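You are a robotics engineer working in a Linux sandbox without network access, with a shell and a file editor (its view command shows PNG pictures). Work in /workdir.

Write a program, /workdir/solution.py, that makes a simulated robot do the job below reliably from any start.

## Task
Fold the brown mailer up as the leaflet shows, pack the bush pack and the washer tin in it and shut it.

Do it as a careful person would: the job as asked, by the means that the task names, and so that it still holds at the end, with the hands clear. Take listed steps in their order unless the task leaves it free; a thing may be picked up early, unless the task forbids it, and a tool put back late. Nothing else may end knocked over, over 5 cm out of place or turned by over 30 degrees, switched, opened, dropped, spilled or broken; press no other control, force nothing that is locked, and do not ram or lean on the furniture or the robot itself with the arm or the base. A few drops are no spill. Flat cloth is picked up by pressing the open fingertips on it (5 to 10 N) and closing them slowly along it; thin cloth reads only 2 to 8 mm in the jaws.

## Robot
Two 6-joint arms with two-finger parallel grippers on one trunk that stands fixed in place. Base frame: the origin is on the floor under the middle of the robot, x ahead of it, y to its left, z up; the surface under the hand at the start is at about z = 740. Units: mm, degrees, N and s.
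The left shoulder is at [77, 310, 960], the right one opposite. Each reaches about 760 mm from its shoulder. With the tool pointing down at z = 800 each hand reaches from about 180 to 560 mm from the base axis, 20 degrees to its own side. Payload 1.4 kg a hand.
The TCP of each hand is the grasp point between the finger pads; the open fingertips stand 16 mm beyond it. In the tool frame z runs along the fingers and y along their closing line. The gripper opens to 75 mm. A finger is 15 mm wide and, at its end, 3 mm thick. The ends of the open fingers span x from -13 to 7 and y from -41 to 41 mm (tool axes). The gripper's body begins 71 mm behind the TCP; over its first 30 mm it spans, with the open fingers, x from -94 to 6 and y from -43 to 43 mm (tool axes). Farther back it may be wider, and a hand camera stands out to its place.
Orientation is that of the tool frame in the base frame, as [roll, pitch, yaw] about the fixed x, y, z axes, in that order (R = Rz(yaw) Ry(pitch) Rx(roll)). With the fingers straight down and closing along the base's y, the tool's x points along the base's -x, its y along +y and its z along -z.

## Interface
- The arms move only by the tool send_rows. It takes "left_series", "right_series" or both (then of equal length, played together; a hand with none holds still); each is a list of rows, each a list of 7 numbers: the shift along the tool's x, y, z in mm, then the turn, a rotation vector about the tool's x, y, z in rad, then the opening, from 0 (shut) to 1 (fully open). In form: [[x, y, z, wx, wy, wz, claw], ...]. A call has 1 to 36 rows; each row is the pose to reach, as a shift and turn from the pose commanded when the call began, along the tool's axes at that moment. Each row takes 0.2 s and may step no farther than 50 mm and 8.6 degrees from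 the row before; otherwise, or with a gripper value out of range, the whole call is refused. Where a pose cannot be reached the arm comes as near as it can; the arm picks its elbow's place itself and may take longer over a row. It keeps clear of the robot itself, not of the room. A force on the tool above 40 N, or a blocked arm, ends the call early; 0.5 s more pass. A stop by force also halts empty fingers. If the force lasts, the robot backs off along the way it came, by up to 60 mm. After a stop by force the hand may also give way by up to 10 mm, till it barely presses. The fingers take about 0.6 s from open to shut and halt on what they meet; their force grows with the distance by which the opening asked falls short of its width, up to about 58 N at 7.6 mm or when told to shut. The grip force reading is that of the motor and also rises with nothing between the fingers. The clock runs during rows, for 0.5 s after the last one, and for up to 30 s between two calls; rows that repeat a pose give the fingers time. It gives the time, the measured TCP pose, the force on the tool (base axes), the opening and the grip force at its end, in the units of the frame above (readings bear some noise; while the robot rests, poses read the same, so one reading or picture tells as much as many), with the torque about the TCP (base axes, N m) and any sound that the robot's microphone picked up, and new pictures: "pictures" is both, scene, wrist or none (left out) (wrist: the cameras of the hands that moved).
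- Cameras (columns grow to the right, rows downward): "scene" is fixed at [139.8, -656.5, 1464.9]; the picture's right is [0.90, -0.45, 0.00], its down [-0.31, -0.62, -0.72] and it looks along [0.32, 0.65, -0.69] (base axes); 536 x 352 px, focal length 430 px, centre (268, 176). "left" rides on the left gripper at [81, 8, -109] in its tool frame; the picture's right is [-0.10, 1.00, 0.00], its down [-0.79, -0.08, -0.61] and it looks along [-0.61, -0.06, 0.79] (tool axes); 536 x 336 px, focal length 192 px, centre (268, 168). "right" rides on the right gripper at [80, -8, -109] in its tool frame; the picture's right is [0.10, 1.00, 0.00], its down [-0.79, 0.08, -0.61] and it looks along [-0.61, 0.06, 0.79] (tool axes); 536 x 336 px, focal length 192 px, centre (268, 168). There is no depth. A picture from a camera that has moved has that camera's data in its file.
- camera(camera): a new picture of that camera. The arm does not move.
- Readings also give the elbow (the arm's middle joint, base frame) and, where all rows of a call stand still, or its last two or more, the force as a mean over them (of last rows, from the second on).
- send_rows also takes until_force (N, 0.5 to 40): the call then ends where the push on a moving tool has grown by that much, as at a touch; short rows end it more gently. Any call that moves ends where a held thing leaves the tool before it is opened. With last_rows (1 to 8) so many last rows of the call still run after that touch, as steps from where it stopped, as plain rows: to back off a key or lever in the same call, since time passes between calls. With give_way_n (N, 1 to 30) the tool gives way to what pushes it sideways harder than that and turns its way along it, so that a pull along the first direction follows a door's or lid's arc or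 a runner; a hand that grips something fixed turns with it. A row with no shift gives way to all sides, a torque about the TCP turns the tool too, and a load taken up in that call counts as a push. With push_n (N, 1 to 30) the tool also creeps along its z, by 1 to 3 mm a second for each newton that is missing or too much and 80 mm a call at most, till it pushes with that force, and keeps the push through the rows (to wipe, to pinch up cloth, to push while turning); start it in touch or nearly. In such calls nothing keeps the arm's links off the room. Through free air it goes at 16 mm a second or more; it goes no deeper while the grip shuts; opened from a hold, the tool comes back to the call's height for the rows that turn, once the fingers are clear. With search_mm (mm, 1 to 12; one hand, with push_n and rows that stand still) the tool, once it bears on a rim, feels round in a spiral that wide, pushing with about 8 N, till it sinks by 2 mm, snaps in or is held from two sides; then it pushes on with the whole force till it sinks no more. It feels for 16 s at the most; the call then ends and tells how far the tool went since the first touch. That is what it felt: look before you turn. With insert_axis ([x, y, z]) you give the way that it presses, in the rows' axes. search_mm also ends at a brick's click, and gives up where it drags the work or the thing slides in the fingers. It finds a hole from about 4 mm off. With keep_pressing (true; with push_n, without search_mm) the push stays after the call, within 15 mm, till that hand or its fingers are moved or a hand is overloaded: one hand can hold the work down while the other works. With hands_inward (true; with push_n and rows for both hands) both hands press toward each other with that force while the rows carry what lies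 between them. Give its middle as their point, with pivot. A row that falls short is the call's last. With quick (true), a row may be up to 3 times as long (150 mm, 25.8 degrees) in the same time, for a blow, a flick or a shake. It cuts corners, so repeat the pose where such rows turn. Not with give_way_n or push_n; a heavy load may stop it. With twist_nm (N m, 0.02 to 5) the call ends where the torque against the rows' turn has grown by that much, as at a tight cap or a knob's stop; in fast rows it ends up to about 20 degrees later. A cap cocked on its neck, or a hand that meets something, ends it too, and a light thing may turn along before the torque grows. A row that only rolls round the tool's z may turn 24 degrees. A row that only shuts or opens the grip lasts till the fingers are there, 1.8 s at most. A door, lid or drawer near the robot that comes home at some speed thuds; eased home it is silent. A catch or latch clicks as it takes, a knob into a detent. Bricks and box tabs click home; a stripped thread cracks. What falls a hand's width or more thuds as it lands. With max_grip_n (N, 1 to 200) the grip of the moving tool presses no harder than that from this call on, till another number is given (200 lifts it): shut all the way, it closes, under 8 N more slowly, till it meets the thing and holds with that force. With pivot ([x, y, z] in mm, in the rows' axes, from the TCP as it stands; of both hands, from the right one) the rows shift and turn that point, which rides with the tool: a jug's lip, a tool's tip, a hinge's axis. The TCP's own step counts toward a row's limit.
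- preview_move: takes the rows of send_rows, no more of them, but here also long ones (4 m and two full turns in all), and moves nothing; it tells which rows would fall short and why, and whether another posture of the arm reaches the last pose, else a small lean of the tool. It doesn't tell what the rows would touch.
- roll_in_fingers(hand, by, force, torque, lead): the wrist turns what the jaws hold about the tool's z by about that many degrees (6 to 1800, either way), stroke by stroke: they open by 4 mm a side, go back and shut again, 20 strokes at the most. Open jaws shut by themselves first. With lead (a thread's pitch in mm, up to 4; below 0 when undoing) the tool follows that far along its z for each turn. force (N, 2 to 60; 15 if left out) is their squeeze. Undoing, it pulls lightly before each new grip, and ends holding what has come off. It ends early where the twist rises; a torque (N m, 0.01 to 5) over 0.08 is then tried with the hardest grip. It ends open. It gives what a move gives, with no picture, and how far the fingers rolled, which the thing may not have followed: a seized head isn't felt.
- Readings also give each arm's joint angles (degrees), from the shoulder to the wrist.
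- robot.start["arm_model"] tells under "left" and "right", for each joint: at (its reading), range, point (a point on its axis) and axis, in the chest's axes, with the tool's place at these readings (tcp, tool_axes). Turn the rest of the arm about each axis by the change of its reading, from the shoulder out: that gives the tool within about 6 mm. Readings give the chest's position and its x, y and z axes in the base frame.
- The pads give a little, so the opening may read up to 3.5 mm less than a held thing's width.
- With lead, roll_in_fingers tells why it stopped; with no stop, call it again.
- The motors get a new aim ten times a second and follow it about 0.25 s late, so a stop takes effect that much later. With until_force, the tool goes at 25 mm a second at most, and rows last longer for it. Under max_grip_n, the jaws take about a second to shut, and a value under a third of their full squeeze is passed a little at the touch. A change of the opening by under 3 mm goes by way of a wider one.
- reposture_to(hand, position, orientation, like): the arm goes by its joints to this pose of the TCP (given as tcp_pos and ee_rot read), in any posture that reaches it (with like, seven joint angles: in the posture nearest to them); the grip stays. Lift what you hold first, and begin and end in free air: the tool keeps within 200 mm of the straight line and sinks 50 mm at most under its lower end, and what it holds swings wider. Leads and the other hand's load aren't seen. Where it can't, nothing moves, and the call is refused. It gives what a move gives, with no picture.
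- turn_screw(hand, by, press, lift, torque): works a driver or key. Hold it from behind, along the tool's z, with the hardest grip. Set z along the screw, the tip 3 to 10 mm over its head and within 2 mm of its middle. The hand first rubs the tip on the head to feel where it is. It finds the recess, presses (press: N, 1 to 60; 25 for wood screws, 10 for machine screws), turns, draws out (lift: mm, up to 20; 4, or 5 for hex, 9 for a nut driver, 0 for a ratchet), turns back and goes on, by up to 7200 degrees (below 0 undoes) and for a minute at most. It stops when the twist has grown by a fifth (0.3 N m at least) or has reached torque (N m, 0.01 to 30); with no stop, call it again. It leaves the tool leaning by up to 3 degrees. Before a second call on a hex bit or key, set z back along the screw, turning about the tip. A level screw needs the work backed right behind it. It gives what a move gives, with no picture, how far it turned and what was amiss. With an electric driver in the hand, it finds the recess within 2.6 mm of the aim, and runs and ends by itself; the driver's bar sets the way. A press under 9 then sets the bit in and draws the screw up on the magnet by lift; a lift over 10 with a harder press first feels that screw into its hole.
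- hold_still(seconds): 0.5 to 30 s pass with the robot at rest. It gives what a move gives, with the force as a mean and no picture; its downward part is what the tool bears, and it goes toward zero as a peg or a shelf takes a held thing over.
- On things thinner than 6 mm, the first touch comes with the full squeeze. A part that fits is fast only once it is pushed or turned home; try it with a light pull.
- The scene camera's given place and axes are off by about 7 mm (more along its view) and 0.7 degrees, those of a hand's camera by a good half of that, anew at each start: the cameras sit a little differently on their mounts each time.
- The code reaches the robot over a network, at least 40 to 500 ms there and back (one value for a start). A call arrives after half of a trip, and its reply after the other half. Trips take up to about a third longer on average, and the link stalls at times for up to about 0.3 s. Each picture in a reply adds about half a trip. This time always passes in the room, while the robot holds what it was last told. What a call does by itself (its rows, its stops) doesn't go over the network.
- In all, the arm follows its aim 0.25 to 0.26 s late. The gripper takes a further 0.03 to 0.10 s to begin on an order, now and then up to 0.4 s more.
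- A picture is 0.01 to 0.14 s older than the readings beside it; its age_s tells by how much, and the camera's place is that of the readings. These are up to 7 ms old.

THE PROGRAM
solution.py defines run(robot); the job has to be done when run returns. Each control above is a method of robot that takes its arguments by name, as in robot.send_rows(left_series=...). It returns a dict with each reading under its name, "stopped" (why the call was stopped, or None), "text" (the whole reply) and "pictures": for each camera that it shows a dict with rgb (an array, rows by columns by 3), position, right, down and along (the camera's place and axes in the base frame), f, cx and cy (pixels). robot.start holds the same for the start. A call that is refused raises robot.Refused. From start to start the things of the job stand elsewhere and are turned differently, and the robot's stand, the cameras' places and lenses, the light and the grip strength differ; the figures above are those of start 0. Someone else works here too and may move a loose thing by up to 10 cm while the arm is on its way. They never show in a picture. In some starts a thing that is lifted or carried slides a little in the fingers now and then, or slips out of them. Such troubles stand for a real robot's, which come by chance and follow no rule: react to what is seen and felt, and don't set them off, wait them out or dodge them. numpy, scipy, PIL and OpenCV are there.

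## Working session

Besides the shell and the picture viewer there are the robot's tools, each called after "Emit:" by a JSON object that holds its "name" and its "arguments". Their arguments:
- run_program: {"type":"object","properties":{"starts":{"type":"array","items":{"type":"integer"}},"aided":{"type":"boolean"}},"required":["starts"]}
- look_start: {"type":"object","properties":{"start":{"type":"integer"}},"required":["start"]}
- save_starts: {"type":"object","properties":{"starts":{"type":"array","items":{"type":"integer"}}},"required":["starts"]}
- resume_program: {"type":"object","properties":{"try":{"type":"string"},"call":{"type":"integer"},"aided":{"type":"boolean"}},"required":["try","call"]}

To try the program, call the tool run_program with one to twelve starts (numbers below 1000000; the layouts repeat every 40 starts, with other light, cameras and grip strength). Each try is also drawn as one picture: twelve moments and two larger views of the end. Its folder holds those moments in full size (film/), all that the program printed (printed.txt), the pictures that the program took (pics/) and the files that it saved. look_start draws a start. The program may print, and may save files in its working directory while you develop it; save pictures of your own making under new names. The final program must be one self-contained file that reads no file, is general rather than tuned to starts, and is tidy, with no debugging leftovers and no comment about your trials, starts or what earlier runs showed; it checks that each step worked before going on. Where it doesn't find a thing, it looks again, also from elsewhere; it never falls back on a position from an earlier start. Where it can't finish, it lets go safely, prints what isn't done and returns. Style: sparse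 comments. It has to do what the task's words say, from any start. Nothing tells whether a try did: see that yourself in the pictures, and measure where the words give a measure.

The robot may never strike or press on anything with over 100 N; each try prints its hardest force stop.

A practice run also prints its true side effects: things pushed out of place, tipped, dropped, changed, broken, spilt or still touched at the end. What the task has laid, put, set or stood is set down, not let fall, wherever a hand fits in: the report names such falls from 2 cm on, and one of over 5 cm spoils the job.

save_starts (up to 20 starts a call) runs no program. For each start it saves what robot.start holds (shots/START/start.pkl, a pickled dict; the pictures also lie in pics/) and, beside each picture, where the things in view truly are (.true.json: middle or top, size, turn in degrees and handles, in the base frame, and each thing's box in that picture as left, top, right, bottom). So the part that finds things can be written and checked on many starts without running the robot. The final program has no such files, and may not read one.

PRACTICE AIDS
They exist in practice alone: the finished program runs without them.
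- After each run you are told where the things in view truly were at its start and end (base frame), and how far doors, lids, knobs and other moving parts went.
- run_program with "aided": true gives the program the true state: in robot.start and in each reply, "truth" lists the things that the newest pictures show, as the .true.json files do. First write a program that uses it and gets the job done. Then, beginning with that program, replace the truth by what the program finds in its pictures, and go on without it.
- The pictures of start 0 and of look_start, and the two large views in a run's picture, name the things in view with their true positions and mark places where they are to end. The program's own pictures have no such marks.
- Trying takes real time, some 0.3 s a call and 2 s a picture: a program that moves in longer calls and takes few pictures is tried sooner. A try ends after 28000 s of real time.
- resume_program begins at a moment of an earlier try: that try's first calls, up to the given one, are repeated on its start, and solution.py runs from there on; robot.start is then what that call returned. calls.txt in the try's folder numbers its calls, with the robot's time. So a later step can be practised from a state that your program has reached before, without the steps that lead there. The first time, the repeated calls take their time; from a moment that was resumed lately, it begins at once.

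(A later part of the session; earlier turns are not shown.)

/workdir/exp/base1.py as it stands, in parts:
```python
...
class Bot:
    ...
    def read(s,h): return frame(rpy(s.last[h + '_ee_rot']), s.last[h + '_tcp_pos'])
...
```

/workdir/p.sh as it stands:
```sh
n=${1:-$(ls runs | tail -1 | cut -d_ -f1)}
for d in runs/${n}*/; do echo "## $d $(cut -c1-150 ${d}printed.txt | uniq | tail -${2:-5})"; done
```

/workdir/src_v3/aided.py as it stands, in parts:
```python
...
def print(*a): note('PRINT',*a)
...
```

View /workdir/v/a.png

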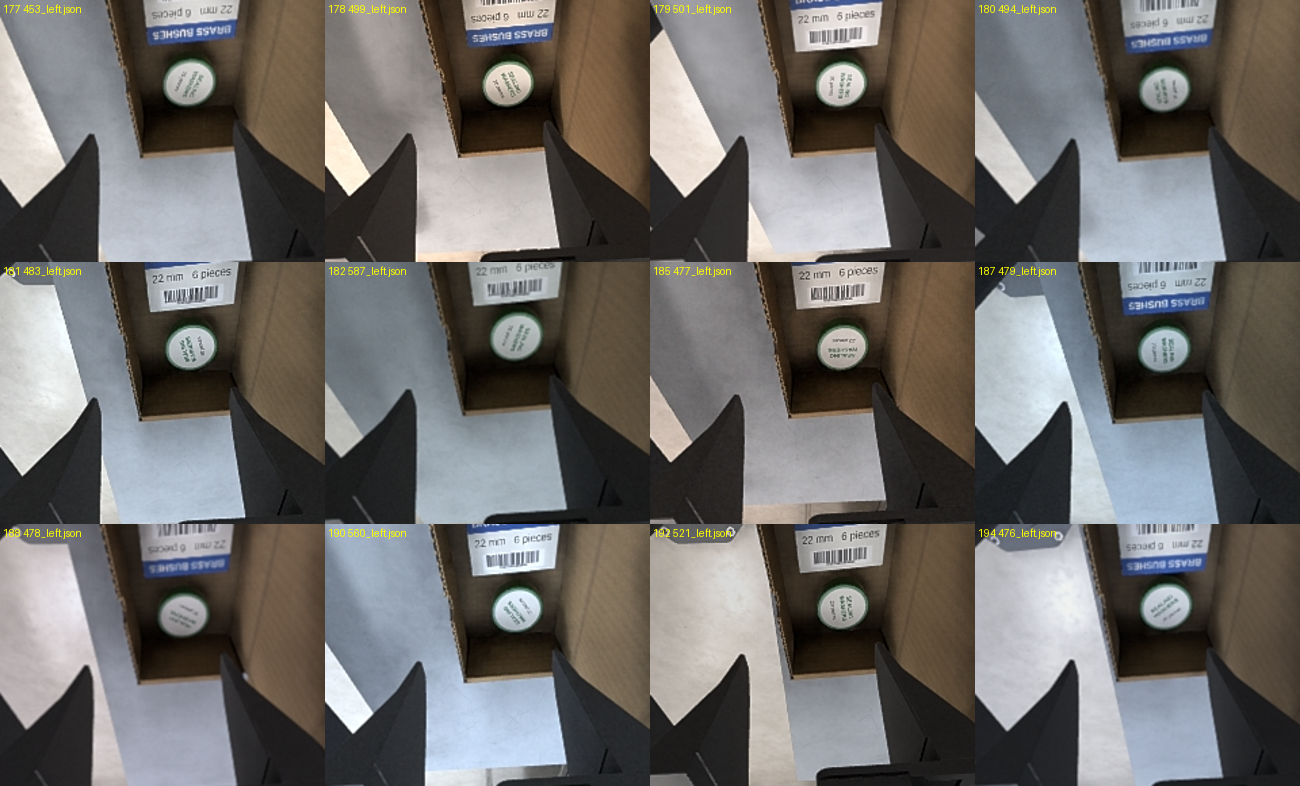

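```bash
cd /workdir && python3 - <<'E'
import ast,re,collections
src=open('solution.py').read(); t=ast.parse(src)
loads=collections.Counter()
for n in ast.walk(t):
    if isinstance(n,ast.Name) and isinstance(n.ctx,ast.Load): loads[n.id]+=1
    if isinstance(n,ast.Attribute) and isinstance(n.ctx,ast.Load): loads[n.attr]+=1
for n in ast.walk(t):
    if isinstance(n,(ast.FunctionDef,ast.ClassDef)) and not loads[n.name] and not n.name.startswith('__'): print('def',n.name,n.lineno)
    if isinstance(n,(ast.Import,ast.ImportFrom)):
        for a in n.names:
            if not loads[a.asname or a.name]: print('import',a.name)
    if isinstance(n,ast.Attribute) and isinstance(n.ctx,ast.Store) and not loads[n.attr]: print('attr',n.attr,n.lineno)
for n in t.body:
    if isinstance(n,ast.Assign):
        for m in ast.walk(n):
            if isinstance(m,ast.Name) and isinstance(m.ctx,ast.Store) and not loads[m.id]: print('global',m.id,m.lineno)
for f in ast.walk(t):
    if isinstance(f,ast.FunctionDef):
        L={m.id for m in ast.walk(f) if isinstance(m,ast.Name) and isinstance(m.ctx,ast.Load)}
        S={m.id for m in ast.walk(f) if isinstance(m,ast.Name) and isinstance(m.ctx,ast.Store)}|{a.arg for a in f.args.args+f.args.kwonlyargs}
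        u=S-L-{'_','self'}
        if u: print('local',f.name,u)
print(max(map(len,src.splitlines())), len(src.splitlines()))
E
grep -n "#\|print(\|open(\|truth\|pickle" solution.py; grep -n '"""' solution.py | cut -c1-170
```

```text
def run 1537
global _ 424
130 1549
163:# A hand's trim: per joint an offset, a gain and a bow; the shoulder's tilt and shift; the camera's shift and bloom.
336:            # A fold that gives way between the jaws reads like a lost grip.
353:# The two fingers' outlines as the left camera sees them, from their inner faces.
626:# Name: (height, the colour that gives it away, its side and then the patches on its top as outline and colour).
681:def footprint(pose):
685:# Where a fingertip may push the right half of the flat blank: x, y and the way in.
711:        slopes = slopes * (KDTree(np.vstack([footprint(pose)] + things)).query(points[..., :2])[0] > 16)
729:        self.right = y if score > 0.012 else min(-340, np.vstack([footprint(pose)] + things)[:, 1].min())
777:        # The blank may also follow the finger without turning.
953:                print(f'While trying to {what}: {why}')
1131:        self.clear(np.vstack([footprint(pose) for pose in poses] + elbow_room))
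1160:# First and last angle, seconds there, and the hand's attitude at 0, 60, 120 and 165 degrees.
1336:        # The lower finger keeps the outer wall upright while the upper one rolls the inner wall over.
1357:            self.set_aside(hand, name, self.spot(hand, footprint(self.pose)))
1547:            print(f'Stopped ({why}). Not done: {", ".join(list(steps)[k:])}.')
1549:    print('The mailer is folded, packed and shut.')
63:    """A point r along a panel raised by deg, and aside off its underside: (way out, height)."""
84:    """Tool frame, joint axes and joint points for the joint angles q."""
95:    """Joint angles for the tool frame T, and the least margin to a limit (degrees)."""
123:    """Name: (parent, hinge point, way out from the hinge, outline), all in the flat blank."""
153:    """The blank rocks on its back crease, so the base and the back wall have their angles to the table."""
170:    """A step did not come off; it may be tried again."""
201:    """Waypoints are written for the right hand and mirrored for the left one.
205:    """
297:        """Where the waypoint's point has got to, in the waypoint's terms."""
315:        """Sends the queued waypoints of both hands together."""
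363:    """Robust least squares; sigma is each value's spread about centre, and 0 holds it fixed."""
377:    """Points along a polyline and its direction at each."""
399:    """Corners of that part of a convex solid which lies before the camera."""
411:    """Where the image falls most steeply along each normal, and by how much."""
432:    """The mailer's state is x, y, turn and then the angles of its folds."""
445:    """A picture of a hand's camera with the readings that go with it."""
494:        """Points of the model's outline, each with the edge that the picture shows there."""
513:    """Places the camera on its gripper by the outline of the open fingers."""
543:    """Score, place and turn at which stamp(turn) fits the evidence best."""
565:    """Fits the model's outline to the views; gives its state, both hands' trims and the share that fits."""
587:    """Follows the mailer from its last state; gives the new one and the share of its outline that fits."""
641:    """Compares the view around a place with drawings of the item; gives the score, x, y and turn."""
694:    """Each push's fingertip place and way, and the blank's turn and shift along it, as complex numbers."""
704:    """Where there is room on the table."""
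739:    """Looks a few pushes ahead; gives the fingertip's path for the first one."""
817:    """The job cannot go on."""
821:    """Keeps track of the mailer and the items with the hands' cameras."""
894:        """Learns each arm's errors in the postures that the folding takes."""
904:        """Updates the mailer's state; the changed folds may stand at any angle."""
927:    """How far the gripper's body stays from the points."""
932:    """Brings the blank and the items where the folding needs them."""
940:        """Where the mailer is to lie for steps that need so much room behind its middle."""
961:        """Puts back what a hand carries, lets go and takes both hands away."""
982:        """Goes to a place by the mailer; the first hand to come makes sure that it is still there."""
1012:        """The best anchor and leans for taking the item; a pack taken askew lines up as the jaws shut."""
1073:        """Takes the items out of the area that the given points cover."""
1084:        """Slides a fingertip along the table against the blank's edge."""
1117:        """One finger keeps the base down while the other pushes at the foot of the wall."""
1126:        """Brings the blank in front of the robot, clear of the leaflet."""
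1141:        """The least room that a tool frame leaves at the joints' limits and to what stands around."""
1171:    """The handwork on the card. A crease springs back about half way, so each is bent well past square."""
1174:        """One finger stands at (x, y) behind the hinge, the other levers the panel up by its edge."""
1298:        """The holding hand tips the box so that a finger gets under the flat side wall."""
1318:        """Rocking the pinch one way lifts the tabs over the floor; the other way sinks them into their slots."""
1373:        """Whether about that much of the box's floor is covered."""
1418:        """One finger curls the tuck flap in while the other brings the lid down; the other hand backs the box."""
1475:        """Repeats the step till the folds are seen within slack of their angles."""
```

```bash
cd /workdir && cat src/arms.py && sh p.sh 070
```

```text
STIFFNESS = vec(250, 250, 200, 14, 14, 12)
OPEN = 75.0
FACING = np.array([[0.0, -1, 0], [-1, 0, 0], [0, 0, -1]])
# A hand's trim: per joint an offset, a gain and a bow; the shoulder's tilt and shift; the camera's shift and bloom.
TRIM_SPREAD = np.r_[2, 2, 2, 2, 2, 4, [0.7] * 6, [0.2] * 6, 0.3, 0.5, 3, 3, 1.5, 1, 1, 1, 0.3]
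USUAL_TRIM = np.r_[[0] * 6, -0.25, -0.2, -0.7, -0.25, -0.8, -0.15, [0] * 6, 0, -0.4, 3.5, 0, -0.5, 1.6, 0, -0.2, -0.15]
REST = dict(x=300, y=-40, z=220, out=15, front=0, spin=0, tilt=0, gap=OPEN, off=0, fx=0, fy=0, press=0, bear=1)


class Setback(Exception):
    """A step did not come off; it may be tried again."""


def attitude(out, front, spin, tilt=0):
    return rot(X, tilt) @ rot(Y, out) @ rot(X, front) @ rot(Z, spin) @ FACING


def joint_errors(trim, q):
    swing = np.radians(q - (15, 20, 100, 50, 80, 0))
    return trim[:6] + trim[6:12] * swing + trim[12:18] * swing ** 2


def apart(A, B):
    return np.linalg.norm((A - B)[:3, 3]), np.degrees(np.linalg.norm(logm(A[:3, :3].T @ B[:3, :3])))


def between(A, B, share):
    D = inv(A) @ B
    return A @ frame(expm(logm(D[:3, :3]) * share), D[:3, 3] * share)


def within_limits(starts, goals):
    rows = []
    for goal in goals:
        n = 1 + int(max(np.max(np.divide(apart(A, B), (48, 8.3))) for A, (B, _) in zip(starts, goal)))
        rows += [[(between(A, B, k / n), waypoint) for A, (B, waypoint) in zip(starts, goal)] for k in range(1, n + 1)]
        starts = [B for B, _ in goal]
    return rows


class Hand:
    """Waypoints are written for the right hand and mirrored for the left one.

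    x, y, z: the fingertips in the anchor frame (x outward, y toward the lid); off: that point's offset along
    the closing line; out, front, spin: lean and roll; fx, fy, press: the force that the soft joints are to give.
    """

    def __init__(self, name, anchor):
        self.name, self.s = name, -SIDE[name]
        self.anchor, self.at = anchor, dict(REST)
        self.trim, self.mount, self.table_tint = USUAL_TRIM, None, 0.0
        self.sent, self.reached, self.rows = None, (self.anchor, self.at), []

    def tool(self, p):
        R = attitude(p['out'], p['front'], p['spin'], p['tilt'])
        T = frame(R, vec(p['x'], p['y'], p['z']) - R @ (0, p['off'], 16))
        return self.anchor @ np.diag([self.s, 1, 1, 1]) @ T @ np.diag([1, self.s, 1, 1])

    def shoulder_error(self, trim):
        R, shoulder = expm(np.radians([*trim[18:20], 0])), vec(60, -300 * self.s, 960)
        return frame(R, shoulder - R @ shoulder + trim[20:23])

    def true_tool(self, q, trim):
        return self.shoulder_error(trim) @ chain(self.name, q + joint_errors(trim, q))[0]

    def order(self, p):
        T = inv(self.shoulder_error(self.trim)) @ self.tool(p)
        q = joints_for(self.name, T)[0]
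        _, axes, points = chain(self.name, q)
        force = self.anchor[:3, :3] @ (self.s * p['fx'], p['fy'], -p['press'])
        torque = np.cross(axes, apply(T, (0, self.s * p['off'] * p['bear'], 16)) - points) @ force / 1000
        q = q - joint_errors(self.trim, q) + np.degrees(torque / STIFFNESS)
        return chain(self.name, np.clip(q, JOINT_LO + 0.5, JOINT_HI - 0.5))[0]

    def reaches(self, **changes):
        return joints_for(self.name, self.order(dict(self.at, **changes)))[1] > 3

    def to(self, step=35, turn=7.5, **changes):
        a, b = self.at, dict(self.at, **changes)
        shift, angle = apart(self.tool(a), self.tool(b))
        n = 1 + int(max(shift / step, angle / turn, abs(a['press'] - b['press']) / 9))
        for k in range(1, n + 1):
            p = {key: a[key] + (b[key] - a[key]) * k / n for key in b}
            self.rows.append((self.order(p), (self.anchor, p)))
        self.at = b
        return self

    def carry(self, anchor, step=30):
        start, (shift, angle) = self.anchor, apart(self.anchor, anchor)
        for k in sweep(0, 1, 1 / max(shift / step, angle / 7, 1)):
            self.anchor = between(start, anchor, k)
            self.to()
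        return self

    def back_off(self, distance):
        way = attitude(*(self.at[key] for key in ('out', 'front', 'spin', 'tilt')))[:, 2]
        for _ in range(0, distance, 15):
            step = {key: self.at[key] - 15 * along for key, along in zip('xyz', way)}
            if self.reaches(**step):
                self.to(**step)
        return self

    def ease_shut(self):
        for gap in range(20, -1, -4):
            self.to(gap=gap)
        return self.dwell(2)

    def dwell(self, rows):
        for _ in range(rows):
            self.to()
        return self


class Arms:
    def __init__(self, robot, anchor):
        self.robot, self.reply = robot, robot.start
        self.left, self.right = self.hands = [Hand(name, anchor) for name in HANDS]
        self.clicks = 0

    def take_in(self, reply):
        self.reply = reply
        self.clicks += reply['text'].count('click')

    def other(self, hand):
        return self.left if hand is self.right else self.right

    def reading(self, hand):
        R = Rotation.from_euler('xyz', self.reply[hand.name + '_ee_rot'], degrees=True).as_matrix()
        return frame(R, self.reply[hand.name + '_tcp_pos'])

    def joints(self, hand):
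        return joints_for(hand.name, self.reading(hand))[0]

    def opening(self, hand):
        return self.reply[hand.name + '_opening']

    def tip(self, hand):
        """Where the waypoint's point has got to, in the waypoint's terms."""
        T = inv(hand.anchor) @ hand.true_tool(self.joints(hand), hand.trim)
        return apply(T, (0, hand.s * hand.at['off'], 16)) * (hand.s, 1, 1)

    def jump(self, hand, **changes):
        T = hand.order(dict(hand.at, **changes))
        try:
            self.reply = self.robot.reposture_to(
                hand=hand.name, position=T[:3, 3].tolist(),
                orientation=Rotation.from_matrix(T[:3, :3]).as_euler('xyz', degrees=True).tolist(),
                like=np.insert(joints_for(hand.name, T)[0], 2, 0).tolist())
        except self.robot.Refused as why:
            hand.anchor, hand.at = hand.reached
            raise Setback(why)
        hand.at = dict(hand.at, **changes)
        hand.sent, hand.reached = T, (hand.anchor, hand.at)

    def play(self, carrying=False, **options):
        """Sends the queued waypoints of both hands together."""
        busy = [hand for hand in self.hands if hand.rows]
        if not busy:
            return
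        length = max(len(hand.rows) for hand in busy)
        goals = [[hand.rows[min(i, len(hand.rows) - 1)] for hand in busy] for i in range(length)]
        for hand in busy:
            hand.rows = []
        for _ in range(20):
            goals = within_limits([hand.sent for hand in busy], goals)
            part, series = goals[:36], {}
            for k, hand in enumerate(busy):
                steps = [(inv(hand.sent) @ T, p['gap']) for T, (_, p) in (row[k] for row in part)]
                series[hand.name + '_series'] = [
                    np.r_[D[:3, 3], logm(D[:3, :3]), np.clip(gap / OPEN, 0, 1)].tolist() for D, gap in steps]
            self.take_in(self.robot.send_rows(**series, **options))
            stop = self.reply['stopped'] or ''.join(re.findall('out of reach.*', self.reply['text']))
            row = re.search(r'row (\d+)', stop)
            done = int(row.group(1)) - 1 if row else len(part)
            for hand, (T, waypoint) in zip(busy, part[max(0, done - 1)]):
                hand.sent, hand.reached = self.reading(hand) if stop else T, waypoint
            # A fold that gives way between the jaws reads like a lost grip.
            if stop and (carrying or 'left the tool' not in stop):
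                raise Setback(stop)
            goals = goals[done:]
            if not goals:
                return
        raise Setback('the move was stopped again and again')

    def wait(self, seconds):
        self.take_in(self.robot.hold_still(seconds=seconds))

    def picture(self, hand):
        return self.robot.camera(camera=hand.name)['pictures'][hand.name]
## runs/070_start177/ The mailer is folded, packed and shut.
## runs/070_start178/ The mailer is folded, packed and shut.
## runs/070_start179/ While trying to lift the front wall: stopped in row 1 (right hand): the force on the tool passed its limit at 40 N (the readings are from after the st
While trying to pack the washer tin: stopped in row 5 (right hand): the held thing left the tool; the commanded pose is now the measured one
The mailer is folded, packed and shut.
## runs/070_start180/ The mailer is folded, packed and shut.
## runs/070_start181/ The mailer is folded, packed and shut.
## runs/070_start182/ While trying to lift the front wall: stopped in row 9 (right hand): the force on the tool passed its limit at 40 N (the readings are from after the st
While trying to lift the front wall: stopped in row 1 (right hand): the force on the tool passed its limit at 40 N (the readings are from after the st
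The mailer is folded, packed and shut.
## runs/070_start185/ The mailer is folded, packed and shut.
## runs/070_start187/ The mailer is folded, packed and shut.
## runs/070_start188/ The mailer is folded, packed and shut.
## runs/070_start190/ While trying to lift the front wall: stopped in row 1 (right hand): the force on the tool passed its limit at 40 N (the readings are from after the st
While trying to lift the front wall: stopped in row 2 (right hand): the force on the tool passed its limit at 44 N (the readings are from after the st
The mailer is folded, packed and shut.
## runs/070_start192/ The mailer is folded, packed and shut.
## runs/070_start194/ While trying to lift the front wall: stopped in row 14 (right hand): the force on the tool passed its limit at 40 N (the readings are from after the s
The mailer is folded, packed and shut.
```

Emit:
{"name": "run_program", "arguments": {"starts": [201,206,209,214,215,223,224,226,229,231,233,239]}}

```text
start 201: the program ran to its end; ended at 1130 s after 552 calls; force stops 0; side effects: none; picture: runs/071_start201/film.png
truly, at the start (base frame, mm): brown mailer middle [284.0, -111.0, 741.0], turned -134.0 degrees; bush pack middle [222.0, 126.0, 750.0], turned -102.0 degrees; brown mailer inside top [287.0, -114.0, 743.0], turned -134.0 degrees; washer tin middle [271.0, -398.0, 749.0], turned -153.0 degrees; brown mailer left front ear middle [299.0, 27.0, 741.0], turned to -0.0 degrees (shut 90.0, open 0.0); brown mailer right back ear middle [270.0, -248.0, 741.0], turned to 0.0 degrees (shut 90.0, open 0.0); brown mailer front wall middle [222.0, -51.0, 741.0], turned to 0.0 degrees (shut 90.0, open 0.0); brown mailer right lid wing middle [337.0, -303.0, 741.0], turned to 0.0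 degrees (shut 90.0, open 0.0); brown mailer left outer wall middle [368.0, -24.0, 741.0], turned to -0.0 degrees (shut 90.0, open 0.0); brown mailer right outer wall middle [200.0, -198.0, 741.0], turned to -0.0 degrees (shut 90.0, open 0.0); brown mailer right wall top middle [175.0, -223.0, 741.0], turned to 0.0 degrees (shut 90.0, open 0.0); brown mailer left wall top middle [393.0, 2.0, 741.0], turned to 0.0 degrees (shut 90.0, open 0.0); brown mailer right inner wall middle [151.0, -249.0, 741.0], turned to 0.0 degrees (shut 90.0, open 0.0); brown mailer back wall middle [346.0, -171.0, 741.0], turned to -0.0 degrees (shut 90.0, open 0.0); brown mailer left inner wall middle [418.0, 27.0, 741.0], turned to 0.0 degrees (shut 90.0, open 0.0); brown mailer lid middle [407.0, -230.0, 741.0], turned to -0.0 degrees (shut 90.0, open 0.0)
truly, at the end (base frame, mm): test nipple middle [342.0, 380.0, 766.0], turned -90.0 degrees; test nipple middle [390.0, 380.0, 766.0], turned -90.0 degrees; sealing sleeve middle [273.0, 360.0, 749.0], turned -90.0 degrees; blanking slide middle [341.0, 465.0, 799.0], turned -90.0 degrees; nipple holder middle [390.0, 380.0, 750.0], turned -90.0 degrees; test nipple middle [438.0, 380.0, 766.0], turned -90.0 degrees; blanking slide middle [389.0, 465.0, 799.0], turned -90.0 degrees; blanking slide middle [437.0, 465.0, 799.0], turned -90.0 degrees; sealing sleeve middle [269.0, 420.0, 749.0], turned -90.0 degrees; brown mailer left wall top middle [335.0, 81.0, 807.0], turned to 82.5 degrees (shut 90.0, open 0.0); brown mailer right wall top middle [327.0, -89.0, 807.0], turned to 79.7 degrees (shut 90.0, open 0.0); slide holder middle [390.0, 465.0, 755.0], turned -90.0 degrees; brown mailer left outer wall middle [336.0, 85.0, 774.0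], turned to 89.6 degrees (shut 90.0, open 0.0); brown mailer right outer wall middle [327.0, -92.0, 774.0], turned to 89.7 degrees (shut 90.0, open 0.0); brown mailer left front ear middle [304.0, 83.0, 773.0], turned to 89.5 degrees (shut 90.0, open 0.0); brown mailer left inner wall middle [335.0, 77.0, 775.0], turned to 96.8 degrees (shut 90.0, open 0.0)
truly, parts that move: brown mailer left front ear turns from 90 (shut) to 0 (open) degrees: -0 at the start, -24 to 161.4 on the way, 89.5 at the end; brown mailer right back ear turns from 90 (shut) to 0 (open) degrees: 0 at the start, -27.8 to 152 on the way, 89.5 at the end; brown mailer front wall turns from 90 (shut) to 0 (open) degrees: 0 at the start, 0 to 146.8 on the way, 87.9 at the end; brown mailer right lid wing turns from 90 (shut) to 0 (open) degrees: 0 at the start, -0.3 to 155.9 on the way, 92.4 at the end; brown mailer left outer wall turns from 90 (shut) to 0 (open) degrees: -0 at the start, -0.3 to 90.4 on the way, 89.6 at the end; brown mailer right outer wall turns from 90 (shut) to 0 (open) degrees: -0 at the start, -0 to 90.4 on the way, 89.7 at the end; brown mailer right wall top turns from 90 (shut) to 0 (open) degrees: 0 at the start, 0 to 98.8 on the way, 79.7 at the end; brown mailer left wall top turns from 90 (shut) to 0 (open) degrees: 0 at the start, -0.6 to 98.3 on the way, 82.5 at the end
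The mailer is folded, packed and shut.

start 206: the program ran to its end; ended at 1008 s after 557 calls; force stops 0; side effects: none; picture: runs/071_start206/film.png
truly, at the start (base frame, mm): brown mailer middle [345.0, -165.0, 741.0], turned -9.0 degrees; bush pack middle [417.0, 262.0, 750.0], turned -114.0 degrees; brown mailer inside top [345.0, -161.0, 743.0], turned -9.0 degrees; washer tin middle [368.0, -505.0, 749.0], turned 47.0 degrees; blanking slide middle [341.0, 465.0, 799.0], turned -90.0 degrees; test nipple middle [342.0, 380.0, 766.0], turned -90.0 degrees; blanking slide middle [389.0, 465.0, 799.0], turned -90.0 degrees; test nipple middle [390.0, 380.0, 766.0], turned -90.0 degrees; sealing sleeve middle [273.0, 360.0, 749.0], turned -90.0 degrees; sealing sleeve middle [269.0, 420.0, 749.0], turned -90.0 degrees; brown mailer front wall middle [331.0, -250.0, 741.0], turned to 0.0 degrees (shut 90.0, open 0.0); nipple holder middle [390.0, 380.0, 750.0], turned -90.0 degrees; blanking slide middle [437.0, 465.0, 799.0], turned -90.0 degrees; brown mailer left front ear middle [224.0, -231.0, 741.0], turned to -0.0 degrees (shut 90.0, open 0.0); test nipple middle [438.0, 380.0, 766.0], turned -90.0 degrees; sealing sleeve middle [273.0, 480.0, 749.0], turned -90.0 degrees
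truly, at the end (base frame, mm): test nipple middle [342.0, 380.0, 766.0], turned -90.0 degrees; test nipple middle [390.0, 380.0, 766.0], turned -90.0 degrees; sealing sleeve middle [273.0, 360.0, 749.0], turned -90.0 degrees; blanking slide middle [341.0, 465.0, 799.0], turned -90.0 degrees; nipple holder middle [390.0, 380.0, 750.0], turned -90.0 degrees; blanking slide middle [389.0, 465.0, 799.0], turned -90.0 degrees; test nipple middle [438.0, 380.0, 766.0], turned -90.0 degrees; sealing sleeve middle [269.0, 420.0, 749.0], turned -90.0 degrees; blanking slide middle [437.0, 465.0, 799.0], turned -90.0 degrees; brown mailer right wall top middle [342.0, -89.0, 807.0], turned to 80.0 degrees (shut 90.0, open 0.0); brown mailer left wall top middle [351.0, 81.0, 807.0], turned to 79.8 degrees (shut 90.0, open 0.0); slide holder middle [390.0, 465.0, 755.0], turned -90.0 degrees; sealing sleeve middle [273.0, 480.0, 749.0], turned -90.0 degrees; brown mailer right outer wall middle [342.0, -92.0, 774.0], turned to 89.7 degrees (shut 90.0, open 0.0); brown mailer left outer wall middle [351.0, 85.0, 774.0], turned to 89.7 degrees (shut 90.0, open 0.0); brown mailer right inner wall middle [342.0, -85.0, 776.0], turned to 99.3 degrees (shut 90.0, open 0.0)
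truly, parts that move: brown mailer front wall turns from 90 (shut) to 0 (open) degrees: 0 at the start, -0.1 to 144.9 on the way, 89.1 at the end; brown mailer left front ear turns from 90 (shut) to 0 (open) degrees: -0 at the start, -19 to 161.5 on the way, 89.5 at the end; brown mailer left outer wall turns from 90 (shut) to 0 (open) degrees: -0 at the start, -0.3 to 90.4 on the way, 89.7 at the end; brown mailer right front ear turns from 90 (shut) to 0 (open) degrees: -0 at the start, -19 to 162 on the way, 89.5 at the end; brown mailer right outer wall turns from 90 (shut) to 0 (open) degrees: -0 at the start, -0.1 to 90.4 on the way, 89.7 at the end; brown mailer right wall top turns from 90 (shut) to 0 (open) degrees: 0 at the start, -0.1 to 98.7 on the way, 80 at the end; brown mailer tuck flap turns from 90 (shut) to 0 (open) degrees: -0 at the start, -0 to 118.2 on the way, 88.2 at the end; brown mailer back wall turns from 90 (shut) to 0 (open) degrees: -0 at the start, -0 to 149.2 on the way, 91.1 at the end
The mailer is folded, packed and shut.

start 209: the program ran to its end; ended at 1034 s after 571 calls; force stops 0; side effects: none; picture: runs/071_start209/film.png
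truly, at the start (base frame, mm): brown mailer middle [440.0, -103.0, 741.0], turned -8.0 degrees; bush pack middle [332.0, 187.0, 750.0], turned 151.0 degrees; brown mailer inside top [440.0, -99.0, 743.0], turned -8.0 degrees; washer tin middle [656.0, -267.0, 749.0], turned -63.0 degrees; brown mailer left lid wing middle [364.0, 81.0, 741.0], turned to 0.0 degrees (shut 90.0, open 0.0); brown mailer left back ear middle [344.0, -3.0, 741.0], turned to 0.0 degrees (shut 90.0, open 0.0); brown mailer lid middle [464.0, 67.0, 741.0], turned to -0.0 degrees (shut 90.0, open 0.0); brown mailer left front ear middle [320.0, -172.0, 741.0], turned to -0.0 degrees (shut 90.0, open 0.0); brown mailer tuck flap middle [476.0, 147.0, 741.0], turned to -0.0 degrees (shut 90.0, open 0.0); brown mailer left wall top middle [284.0, -80.0, 741.0], turned to -0.0 degrees (shut 90.0, open 0.0); brown mailer left outer wall middle [320.0, -86.0, 741.0], turned to -0.0 degrees (shut 90.0, open 0.0); brown mailer back wall middle [452.0, -17.0, 741.0], turned to -0.0 degrees (shut 90.0, open 0.0); brown mailer left inner wall middle [250.0, -75.0, 741.0], turned to -0.0 degrees (shut 90.0, open 0.0); brown mailer front wall middle [427.0, -188.0, 741.0], turned to 0.0 degrees (shut 90.0, open 0.0); brown mailer right lid wing middle [564.0, 52.0, 741.0], turned to 0.0 degrees (shut 90.0, open 0.0); brown mailer right back ear middle [560.0, -34.0, 741.0], turned to 0.0 degrees (shut 90.0, open 0.0)
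truly, at the end (base frame, mm): brown mailer right wall top middle [351.0, -81.0, 807.0], turned to 83.1 degrees (shut 90.0, open 0.0); brown mailer left wall top middle [352.0, 90.0, 807.0], turned to 79.8 degrees (shut 90.0, open 0.0); brown mailer right outer wall middle [351.0, -84.0, 774.0], turned to 89.6 degrees (shut 90.0, open 0.0); brown mailer left outer wall middle [352.0, 93.0, 774.0], turned to 89.7 degrees (shut 90.0, open 0.0); brown mailer right inner wall middle [351.0, -77.0, 775.0], turned to 96.2 degrees (shut 90.0, open 0.0); brown mailer left inner wall middle [352.0, 86.0, 776.0], turned to 99.5 degrees (shut 90.0, open 0.0); sealing sleeve middle [423.0, 510.0, 749.0], turned -90.0 degrees; test nipple middle [492.0, 530.0, 766.0], turned -90.0 degrees; brown mailer lid middle [353.0, 5.0, 804.0], turned to 92.8 degrees (shut 90.0, open 0.0); sealing sleeve middle [419.0, 570.0, 749.0], turned -90.0 degrees; brown mailer front wall middle [297.0, 5.0, 774.0], turned to 89.1 degrees (shut 90.0, open 0.0); brown mailer tuck flap middle [301.0, 5.0, 773.0], turned to 86.6 degrees (shut 90.0, open 0.0); test nipple middle [540.0, 530.0, 766.0], turned -90.0 degrees; nipple holder middle [540.0, 530.0, 750.0], turned -90.0 degrees; blanking slide middle [491.0, 615.0, 799.0], turned -90.0 degrees; sealing sleeve middle [423.0, 630.0, 749.0], turned -90.0 degrees
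truly, parts that move: brown mailer left lid wing turns from 90 (shut) to 0 (open) degrees: 0 at the start, 0 to 157.2 on the way, 92.9 at the end; brown mailer left back ear turns from 90 (shut) to 0 (open) degrees: 0 at the start, -32.5 to 154.8 on the way, 89.5 at the end; brown mailer lid turns from 90 (shut) to 0 (open) degrees: -0 at the start, -1.3 to 92.9 on the way, 92.8 at the end; brown mailer left front ear turns from 90 (shut) to 0 (open) degrees: -0 at the start, -21.4 to 161.3 on the way, 89.5 at the end; brown mailer tuck flap turns from 90 (shut) to 0 (open) degrees: -0 at the start, -0 to 118.3 on the way, 86.6 at the end; brown mailer left wall top turns from 90 (shut) to 0 (open) degrees: -0 at the start, -0.6 to 98.7 on the way, 79.8 at the end; brown mailer left outer wall turns from 90 (shut) to 0 (open) degrees: -0 at the start, -0.3 to 90.4 on the way, 89.7 at the end; brown mailer back wall turns from 90 (shut) to 0 (open) degrees: -0 at the start, -0 to 149.3 on the way, 89.7 at the end
The mailer is folded, packed and shut.

start 214: the program ran to its end; ended at 958 s after 532 calls; force stops 0; side effects: none; picture: runs/071_start214/film.png
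truly, at the start (base frame, mm): brown mailer middle [291.0, 4.0, 741.0], turned -79.0 degrees; bush pack middle [410.0, 208.0, 750.0], turned 133.0 degrees; brown mailer inside top [295.0, 5.0, 743.0], turned -79.0 degrees; washer tin middle [440.0, -287.0, 749.0], turned -16.0 degrees; blanking slide middle [341.0, 615.0, 799.0], turned -90.0 degrees; test nipple middle [342.0, 530.0, 766.0], turned -90.0 degrees; blanking slide middle [389.0, 615.0, 799.0], turned -90.0 degrees; test nipple middle [390.0, 530.0, 766.0], turned -90.0 degrees; blanking slide middle [437.0, 615.0, 799.0], turned -90.0 degrees; nipple holder middle [390.0, 530.0, 750.0], turned -90.0 degrees; sealing sleeve middle [273.0, 510.0, 749.0], turned -90.0 degrees; test nipple middle [438.0, 530.0, 766.0], turned -90.0 degrees; sealing sleeve middle [269.0, 570.0, 749.0], turned -90.0 degrees; slide holder middle [390.0, 615.0, 755.0], turned -90.0 degrees; sealing sleeve middle [273.0, 630.0, 749.0], turned -90.0 degrees; brown mailer left inner wall middle [253.0, 192.0, 741.0], turned to 0.0 degrees (shut 90.0, open 0.0)
truly, at the end (base frame, mm): brown mailer left wall top middle [364.0, 88.0, 807.0], turned to 80.0 degrees (shut 90.0, open 0.0); brown mailer right wall top middle [366.0, -83.0, 807.0], turned to 79.8 degrees (shut 90.0, open 0.0); brown mailer left outer wall middle [364.0, 91.0, 774.0], turned to 89.6 degrees (shut 90.0, open 0.0); brown mailer right outer wall middle [366.0, -86.0, 774.0], turned to 89.6 degrees (shut 90.0, open 0.0); brown mailer left inner wall middle [364.0, 84.0, 776.0], turned to 99.2 degrees (shut 90.0, open 0.0); brown mailer right inner wall middle [366.0, -79.0, 776.0], turned to 99.5 degrees (shut 90.0, open 0.0); test nipple middle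 [342.0, 530.0, 766.0], turned -90.0 degrees; sealing sleeve middle [273.0, 510.0, 749.0], turned -90.0 degrees; test nipple middle [390.0, 530.0, 766.0], turned -90.0 degrees; nipple holder middle [390.0, 530.0, 750.0], turned -90.0 degrees; test nipple middle [438.0, 530.0, 766.0], turned -90.0 degrees; brown mailer lid middle [368.0, 2.0, 804.0], turned to 93.8 degrees (shut 90.0, open 0.0); sealing sleeve middle [269.0, 570.0, 749.0], turned -90.0 degrees; blanking slide middle [341.0, 615.0, 799.0], turned -90.0 degrees; blanking slide middle [389.0, 615.0, 799.0], turned -90.0 degrees; brown mailer front wall middle [311.0, 2.0, 774.0], turned to 89.1 degrees (shut 90.0, open 0.0)
truly, parts that move: brown mailer left inner wall turns from 90 (shut) to 0 (open) degrees: 0 at the start, 0 to 111.9 on the way, 99.2 at the end; brown mailer right inner wall turns from 90 (shut) to 0 (open) degrees: 0 at the start, 0 to 116.5 on the way, 99.5 at the end; brown mailer right wall top turns from 90 (shut) to 0 (open) degrees: 0 at the start, 0 to 97.5 on the way, 79.8 at the end; brown mailer left wall top turns from 90 (shut) to 0 (open) degrees: 0 at the start, -0.7 to 98.3 on the way, 80 at the end; brown mailer left back ear turns from 90 (shut) to 0 (open) degrees: 0 at the start, -30.1 to 156.9 on the way, 89.5 at the end; brown mailer right outer wall turns from 90 (shut) to 0 (open) degrees: -0 at the start, -0 to 90.4 on the way, 89.6 at the end; brown mailer left outer wall turns from 90 (shut) to 0 (open) degrees: -0 at the start, -0.3 to 90.4 on the way, 89.6 at the end; brown mailer left lid wing turns from 90 (shut) to 0 (open) degrees: 0 at the start, 0 to 160.2 on the way, 94.6 at the end
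The mailer is folded, packed and shut.

start 215: the program ran to its end; ended at 872 s after 473 calls; force stops 0; side effects: none; picture: runs/071_start215/film.png
truly, at the start (base frame, mm): brown mailer middle [404.0, -160.0, 741.0], turned -119.0 degrees; bush pack middle [576.0, 223.0, 750.0], turned -73.0 degrees; brown mailer inside top [407.0, -162.0, 743.0], turned -119.0 degrees; washer tin middle [640.0, -422.0, 749.0], turned -32.0 degrees; brown mailer left front ear middle [382.0, -24.0, 741.0], turned to -0.0 degrees (shut 90.0, open 0.0); brown mailer left wall top middle [480.0, -23.0, 741.0], turned to 0.0 degrees (shut 90.0, open 0.0); brown mailer left inner wall middle [497.0, 8.0, 741.0], turned to 0.0 degrees (shut 90.0, open 0.0); brown mailer left outer wall middle [462.0, -54.0, 741.0], turned to -0.0 degrees (shut 90.0, open 0.0); brown mailer front wall middle [328.0, -118.0, 741.0], turned to 0.0 degrees (shut 90.0, open 0.0); brown mailer right inner wall middle [311.0, -328.0, 741.0], turned to 0.0 degrees (shut 90.0, open 0.0); brown mailer left back ear middle [531.0, -106.0, 741.0], turned to 0.0 degrees (shut 90.0, open 0.0); brown mailer right wall top middle [328.0, -297.0, 741.0], turned to 0.0 degrees (shut 90.0, open 0.0); brown mailer right front ear middle [277.0, -214.0, 741.0], turned to -0.0 degrees (shut 90.0, open 0.0); sealing sleeve middle [423.0, 360.0, 749.0], turned -90.0 degrees; brown mailer right outer wall middle [345.0, -266.0, 741.0], turned to -0.0 degrees (shut 90.0, open 0.0); brown mailer back wall middle [480.0, -202.0, 741.0], turned to -0.0 degrees (shut 90.0, open 0.0)
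truly, at the end (base frame, mm): sealing sleeve middle [423.0, 360.0, 749.0], turned -90.0 degrees; sealing sleeve middle [419.0, 420.0, 749.0], turned -90.0 degrees; test nipple middle [492.0, 380.0, 766.0], turned -90.0 degrees; brown mailer right wall top middle [355.0, -86.0, 807.0], turned to 79.9 degrees (shut 90.0, open 0.0); brown mailer left wall top middle [364.0, 84.0, 807.0], turned to 79.6 degrees (shut 90.0, open 0.0); blanking slide middle [491.0, 465.0, 799.0], turned -90.0 degrees; brown mailer right outer wall middle [355.0, -89.0, 774.0], turned to 89.7 degrees (shut 90.0, open 0.0); brown mailer left outer wall middle [364.0, 87.0, 774.0], turned to 89.7 degrees (shut 90.0, open 0.0); brown mailer right inner wall middle [355.0, -82.0, 776.0], turned to 99.4 degrees (shut 90.0, open 0.0); sealing sleeve middle [423.0, 480.0, 749.0], turned -90.0 degrees; brown mailer left inner wall middle [363.0, 80.0, 776.0], turned to 99.7 degrees (shut 90.0, open 0.0); test nipple middle [540.0, 380.0, 766.0], turned -90.0 degrees; blanking slide middle [539.0, 465.0, 799.0], turned -90.0 degrees; nipple holder middle [540.0, 380.0, 750.0], turned -90.0 degrees; test nipple middle [588.0, 380.0, 766.0], turned -90.0 degrees; slide holder middle [540.0, 465.0, 755.0], turned -90.0 degrees
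truly, parts that move: brown mailer left front ear turns from 90 (shut) to 0 (open) degrees: -0 at the start, -24.1 to 161.3 on the way, 89.5 at the end; brown mailer left wall top turns from 90 (shut) to 0 (open) degrees: 0 at the start, -0.6 to 99 on the way, 79.6 at the end; brown mailer left inner wall turns from 90 (shut) to 0 (open) degrees: 0 at the start, 0 to 116.7 on the way, 99.7 at the end; brown mailer left outer wall turns from 90 (shut) to 0 (open) degrees: -0 at the start, -0.3 to 90.4 on the way, 89.7 at the end; brown mailer front wall turns from 90 (shut) to 0 (open) degrees: 0 at the start, 0 to 146.8 on the way, 89.1 at the end; brown mailer right inner wall turns from 90 (shut) to 0 (open) degrees: 0 at the start, 0 to 114.6 on the way, 99.4 at the end; brown mailer left back ear turns from 90 (shut) to 0 (open) degrees: 0 at the start, -34.4 to 154.9 on the way, 89.5 at the end; brown mailer right wall top turns from 90 (shut) to 0 (open) degrees: 0 at the start, 0 to 99.1 on the way, 79.9 at the end
The mailer is folded, packed and shut.

start 223: the program ran to its end; ended at 1032 s after 487 calls; force stops 0; side effects: none; picture: runs/071_start223/film.png
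truly, at the start (base frame, mm): brown mailer middle [471.0, 49.0, 741.0], turned -147.0 degrees; bush pack middle [334.0, 475.0, 750.0], turned 52.0 degrees; brown mailer inside top [474.0, 46.0, 743.0], turned -147.0 degrees; washer tin middle [502.0, -260.0, 749.0], turned -100.0 degrees; brown mailer right front ear middle [334.0, 61.0, 741.0], turned to -0.0 degrees (shut 90.0, open 0.0); brown mailer front wall middle [424.0, 121.0, 741.0], turned to 0.0 degrees (shut 90.0, open 0.0); brown mailer right outer wall middle [370.0, -17.0, 741.0], turned to -0.0 degrees (shut 90.0, open 0.0); brown mailer right wall top middle [340.0, -37.0, 741.0], turned to 0.0 degrees (shut 90.0, open 0.0); brown mailer right inner wall middle [311.0, -56.0, 741.0], turned to 0.0 degrees (shut 90.0, open 0.0); brown mailer left front ear middle [516.0, 180.0, 741.0], turned to -0.0 degrees (shut 90.0, open 0.0); brown mailer right back ear middle [427.0, -82.0, 741.0], turned to 0.0 degrees (shut 90.0, open 0.0); brown mailer left outer wall middle [573.0, 116.0, 741.0], turned to -0.0 degrees (shut 90.0, open 0.0); brown mailer back wall middle [519.0, -23.0, 741.0], turned to -0.0 degrees (shut 90.0, open 0.0); brown mailer right lid wing middle [481.0, -150.0, 741.0], turned to 0.0 degrees (shut 90.0, open 0.0); brown mailer left wall top middle [603.0, 135.0, 741.0], turned to 0.0 degrees (shut 90.0, open 0.0); brown mailer left back ear middle [609.0, 38.0, 741.0], turned to 0.0 degrees (shut 90.0, open 0.0)
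truly, at the end (base frame, mm): brown mailer right wall top middle [375.0, -84.0, 807.0], turned to 79.7 degrees (shut 90.0, open 0.0); brown mailer left wall top middle [366.0, 87.0, 807.0], turned to 79.6 degrees (shut 90.0, open 0.0); brown mailer right outer wall middle [376.0, -87.0, 774.0], turned to 89.6 degrees (shut 90.0, open 0.0); brown mailer right inner wall middle [375.0, -80.0, 776.0], turned to 99.5 degrees (shut 90.0, open 0.0); brown mailer left outer wall middle [366.0, 90.0, 774.0], turned to 89.6 degrees (shut 90.0, open 0.0); brown mailer left inner wall middle [366.0, 83.0, 776.0], turned to 99.7 degrees (shut 90.0, open 0.0); brown mailer lid middle [376.0, 2.0, 804.0], turned to 95.7 degrees (shut 90.0, open 0.0); sealing sleeve middle [423.0, 560.0, 749.0], turned -90.0 degrees; brown mailer front wall middle [316.0, -2.0, 774.0], turned to 87.7 degrees (shut 90.0, open 0.0); brown mailer tuck flap middle [322.0, -1.0, 773.0], turned to 83.4 degrees (shut 90.0, open 0.0); test nipple middle [492.0, 580.0, 766.0], turned -90.0 degrees; sealing sleeve middle [419.0, 620.0, 749.0], turned -90.0 degrees; test nipple middle [540.0, 580.0, 766.0], turned -90.0 degrees; nipple holder middle [540.0, 580.0, 750.0], turned -90.0 degrees; blanking slide middle [491.0, 665.0, 799.0], turned -90.0 degrees; test nipple middle [588.0, 580.0, 766.0], turned -90.0 degrees
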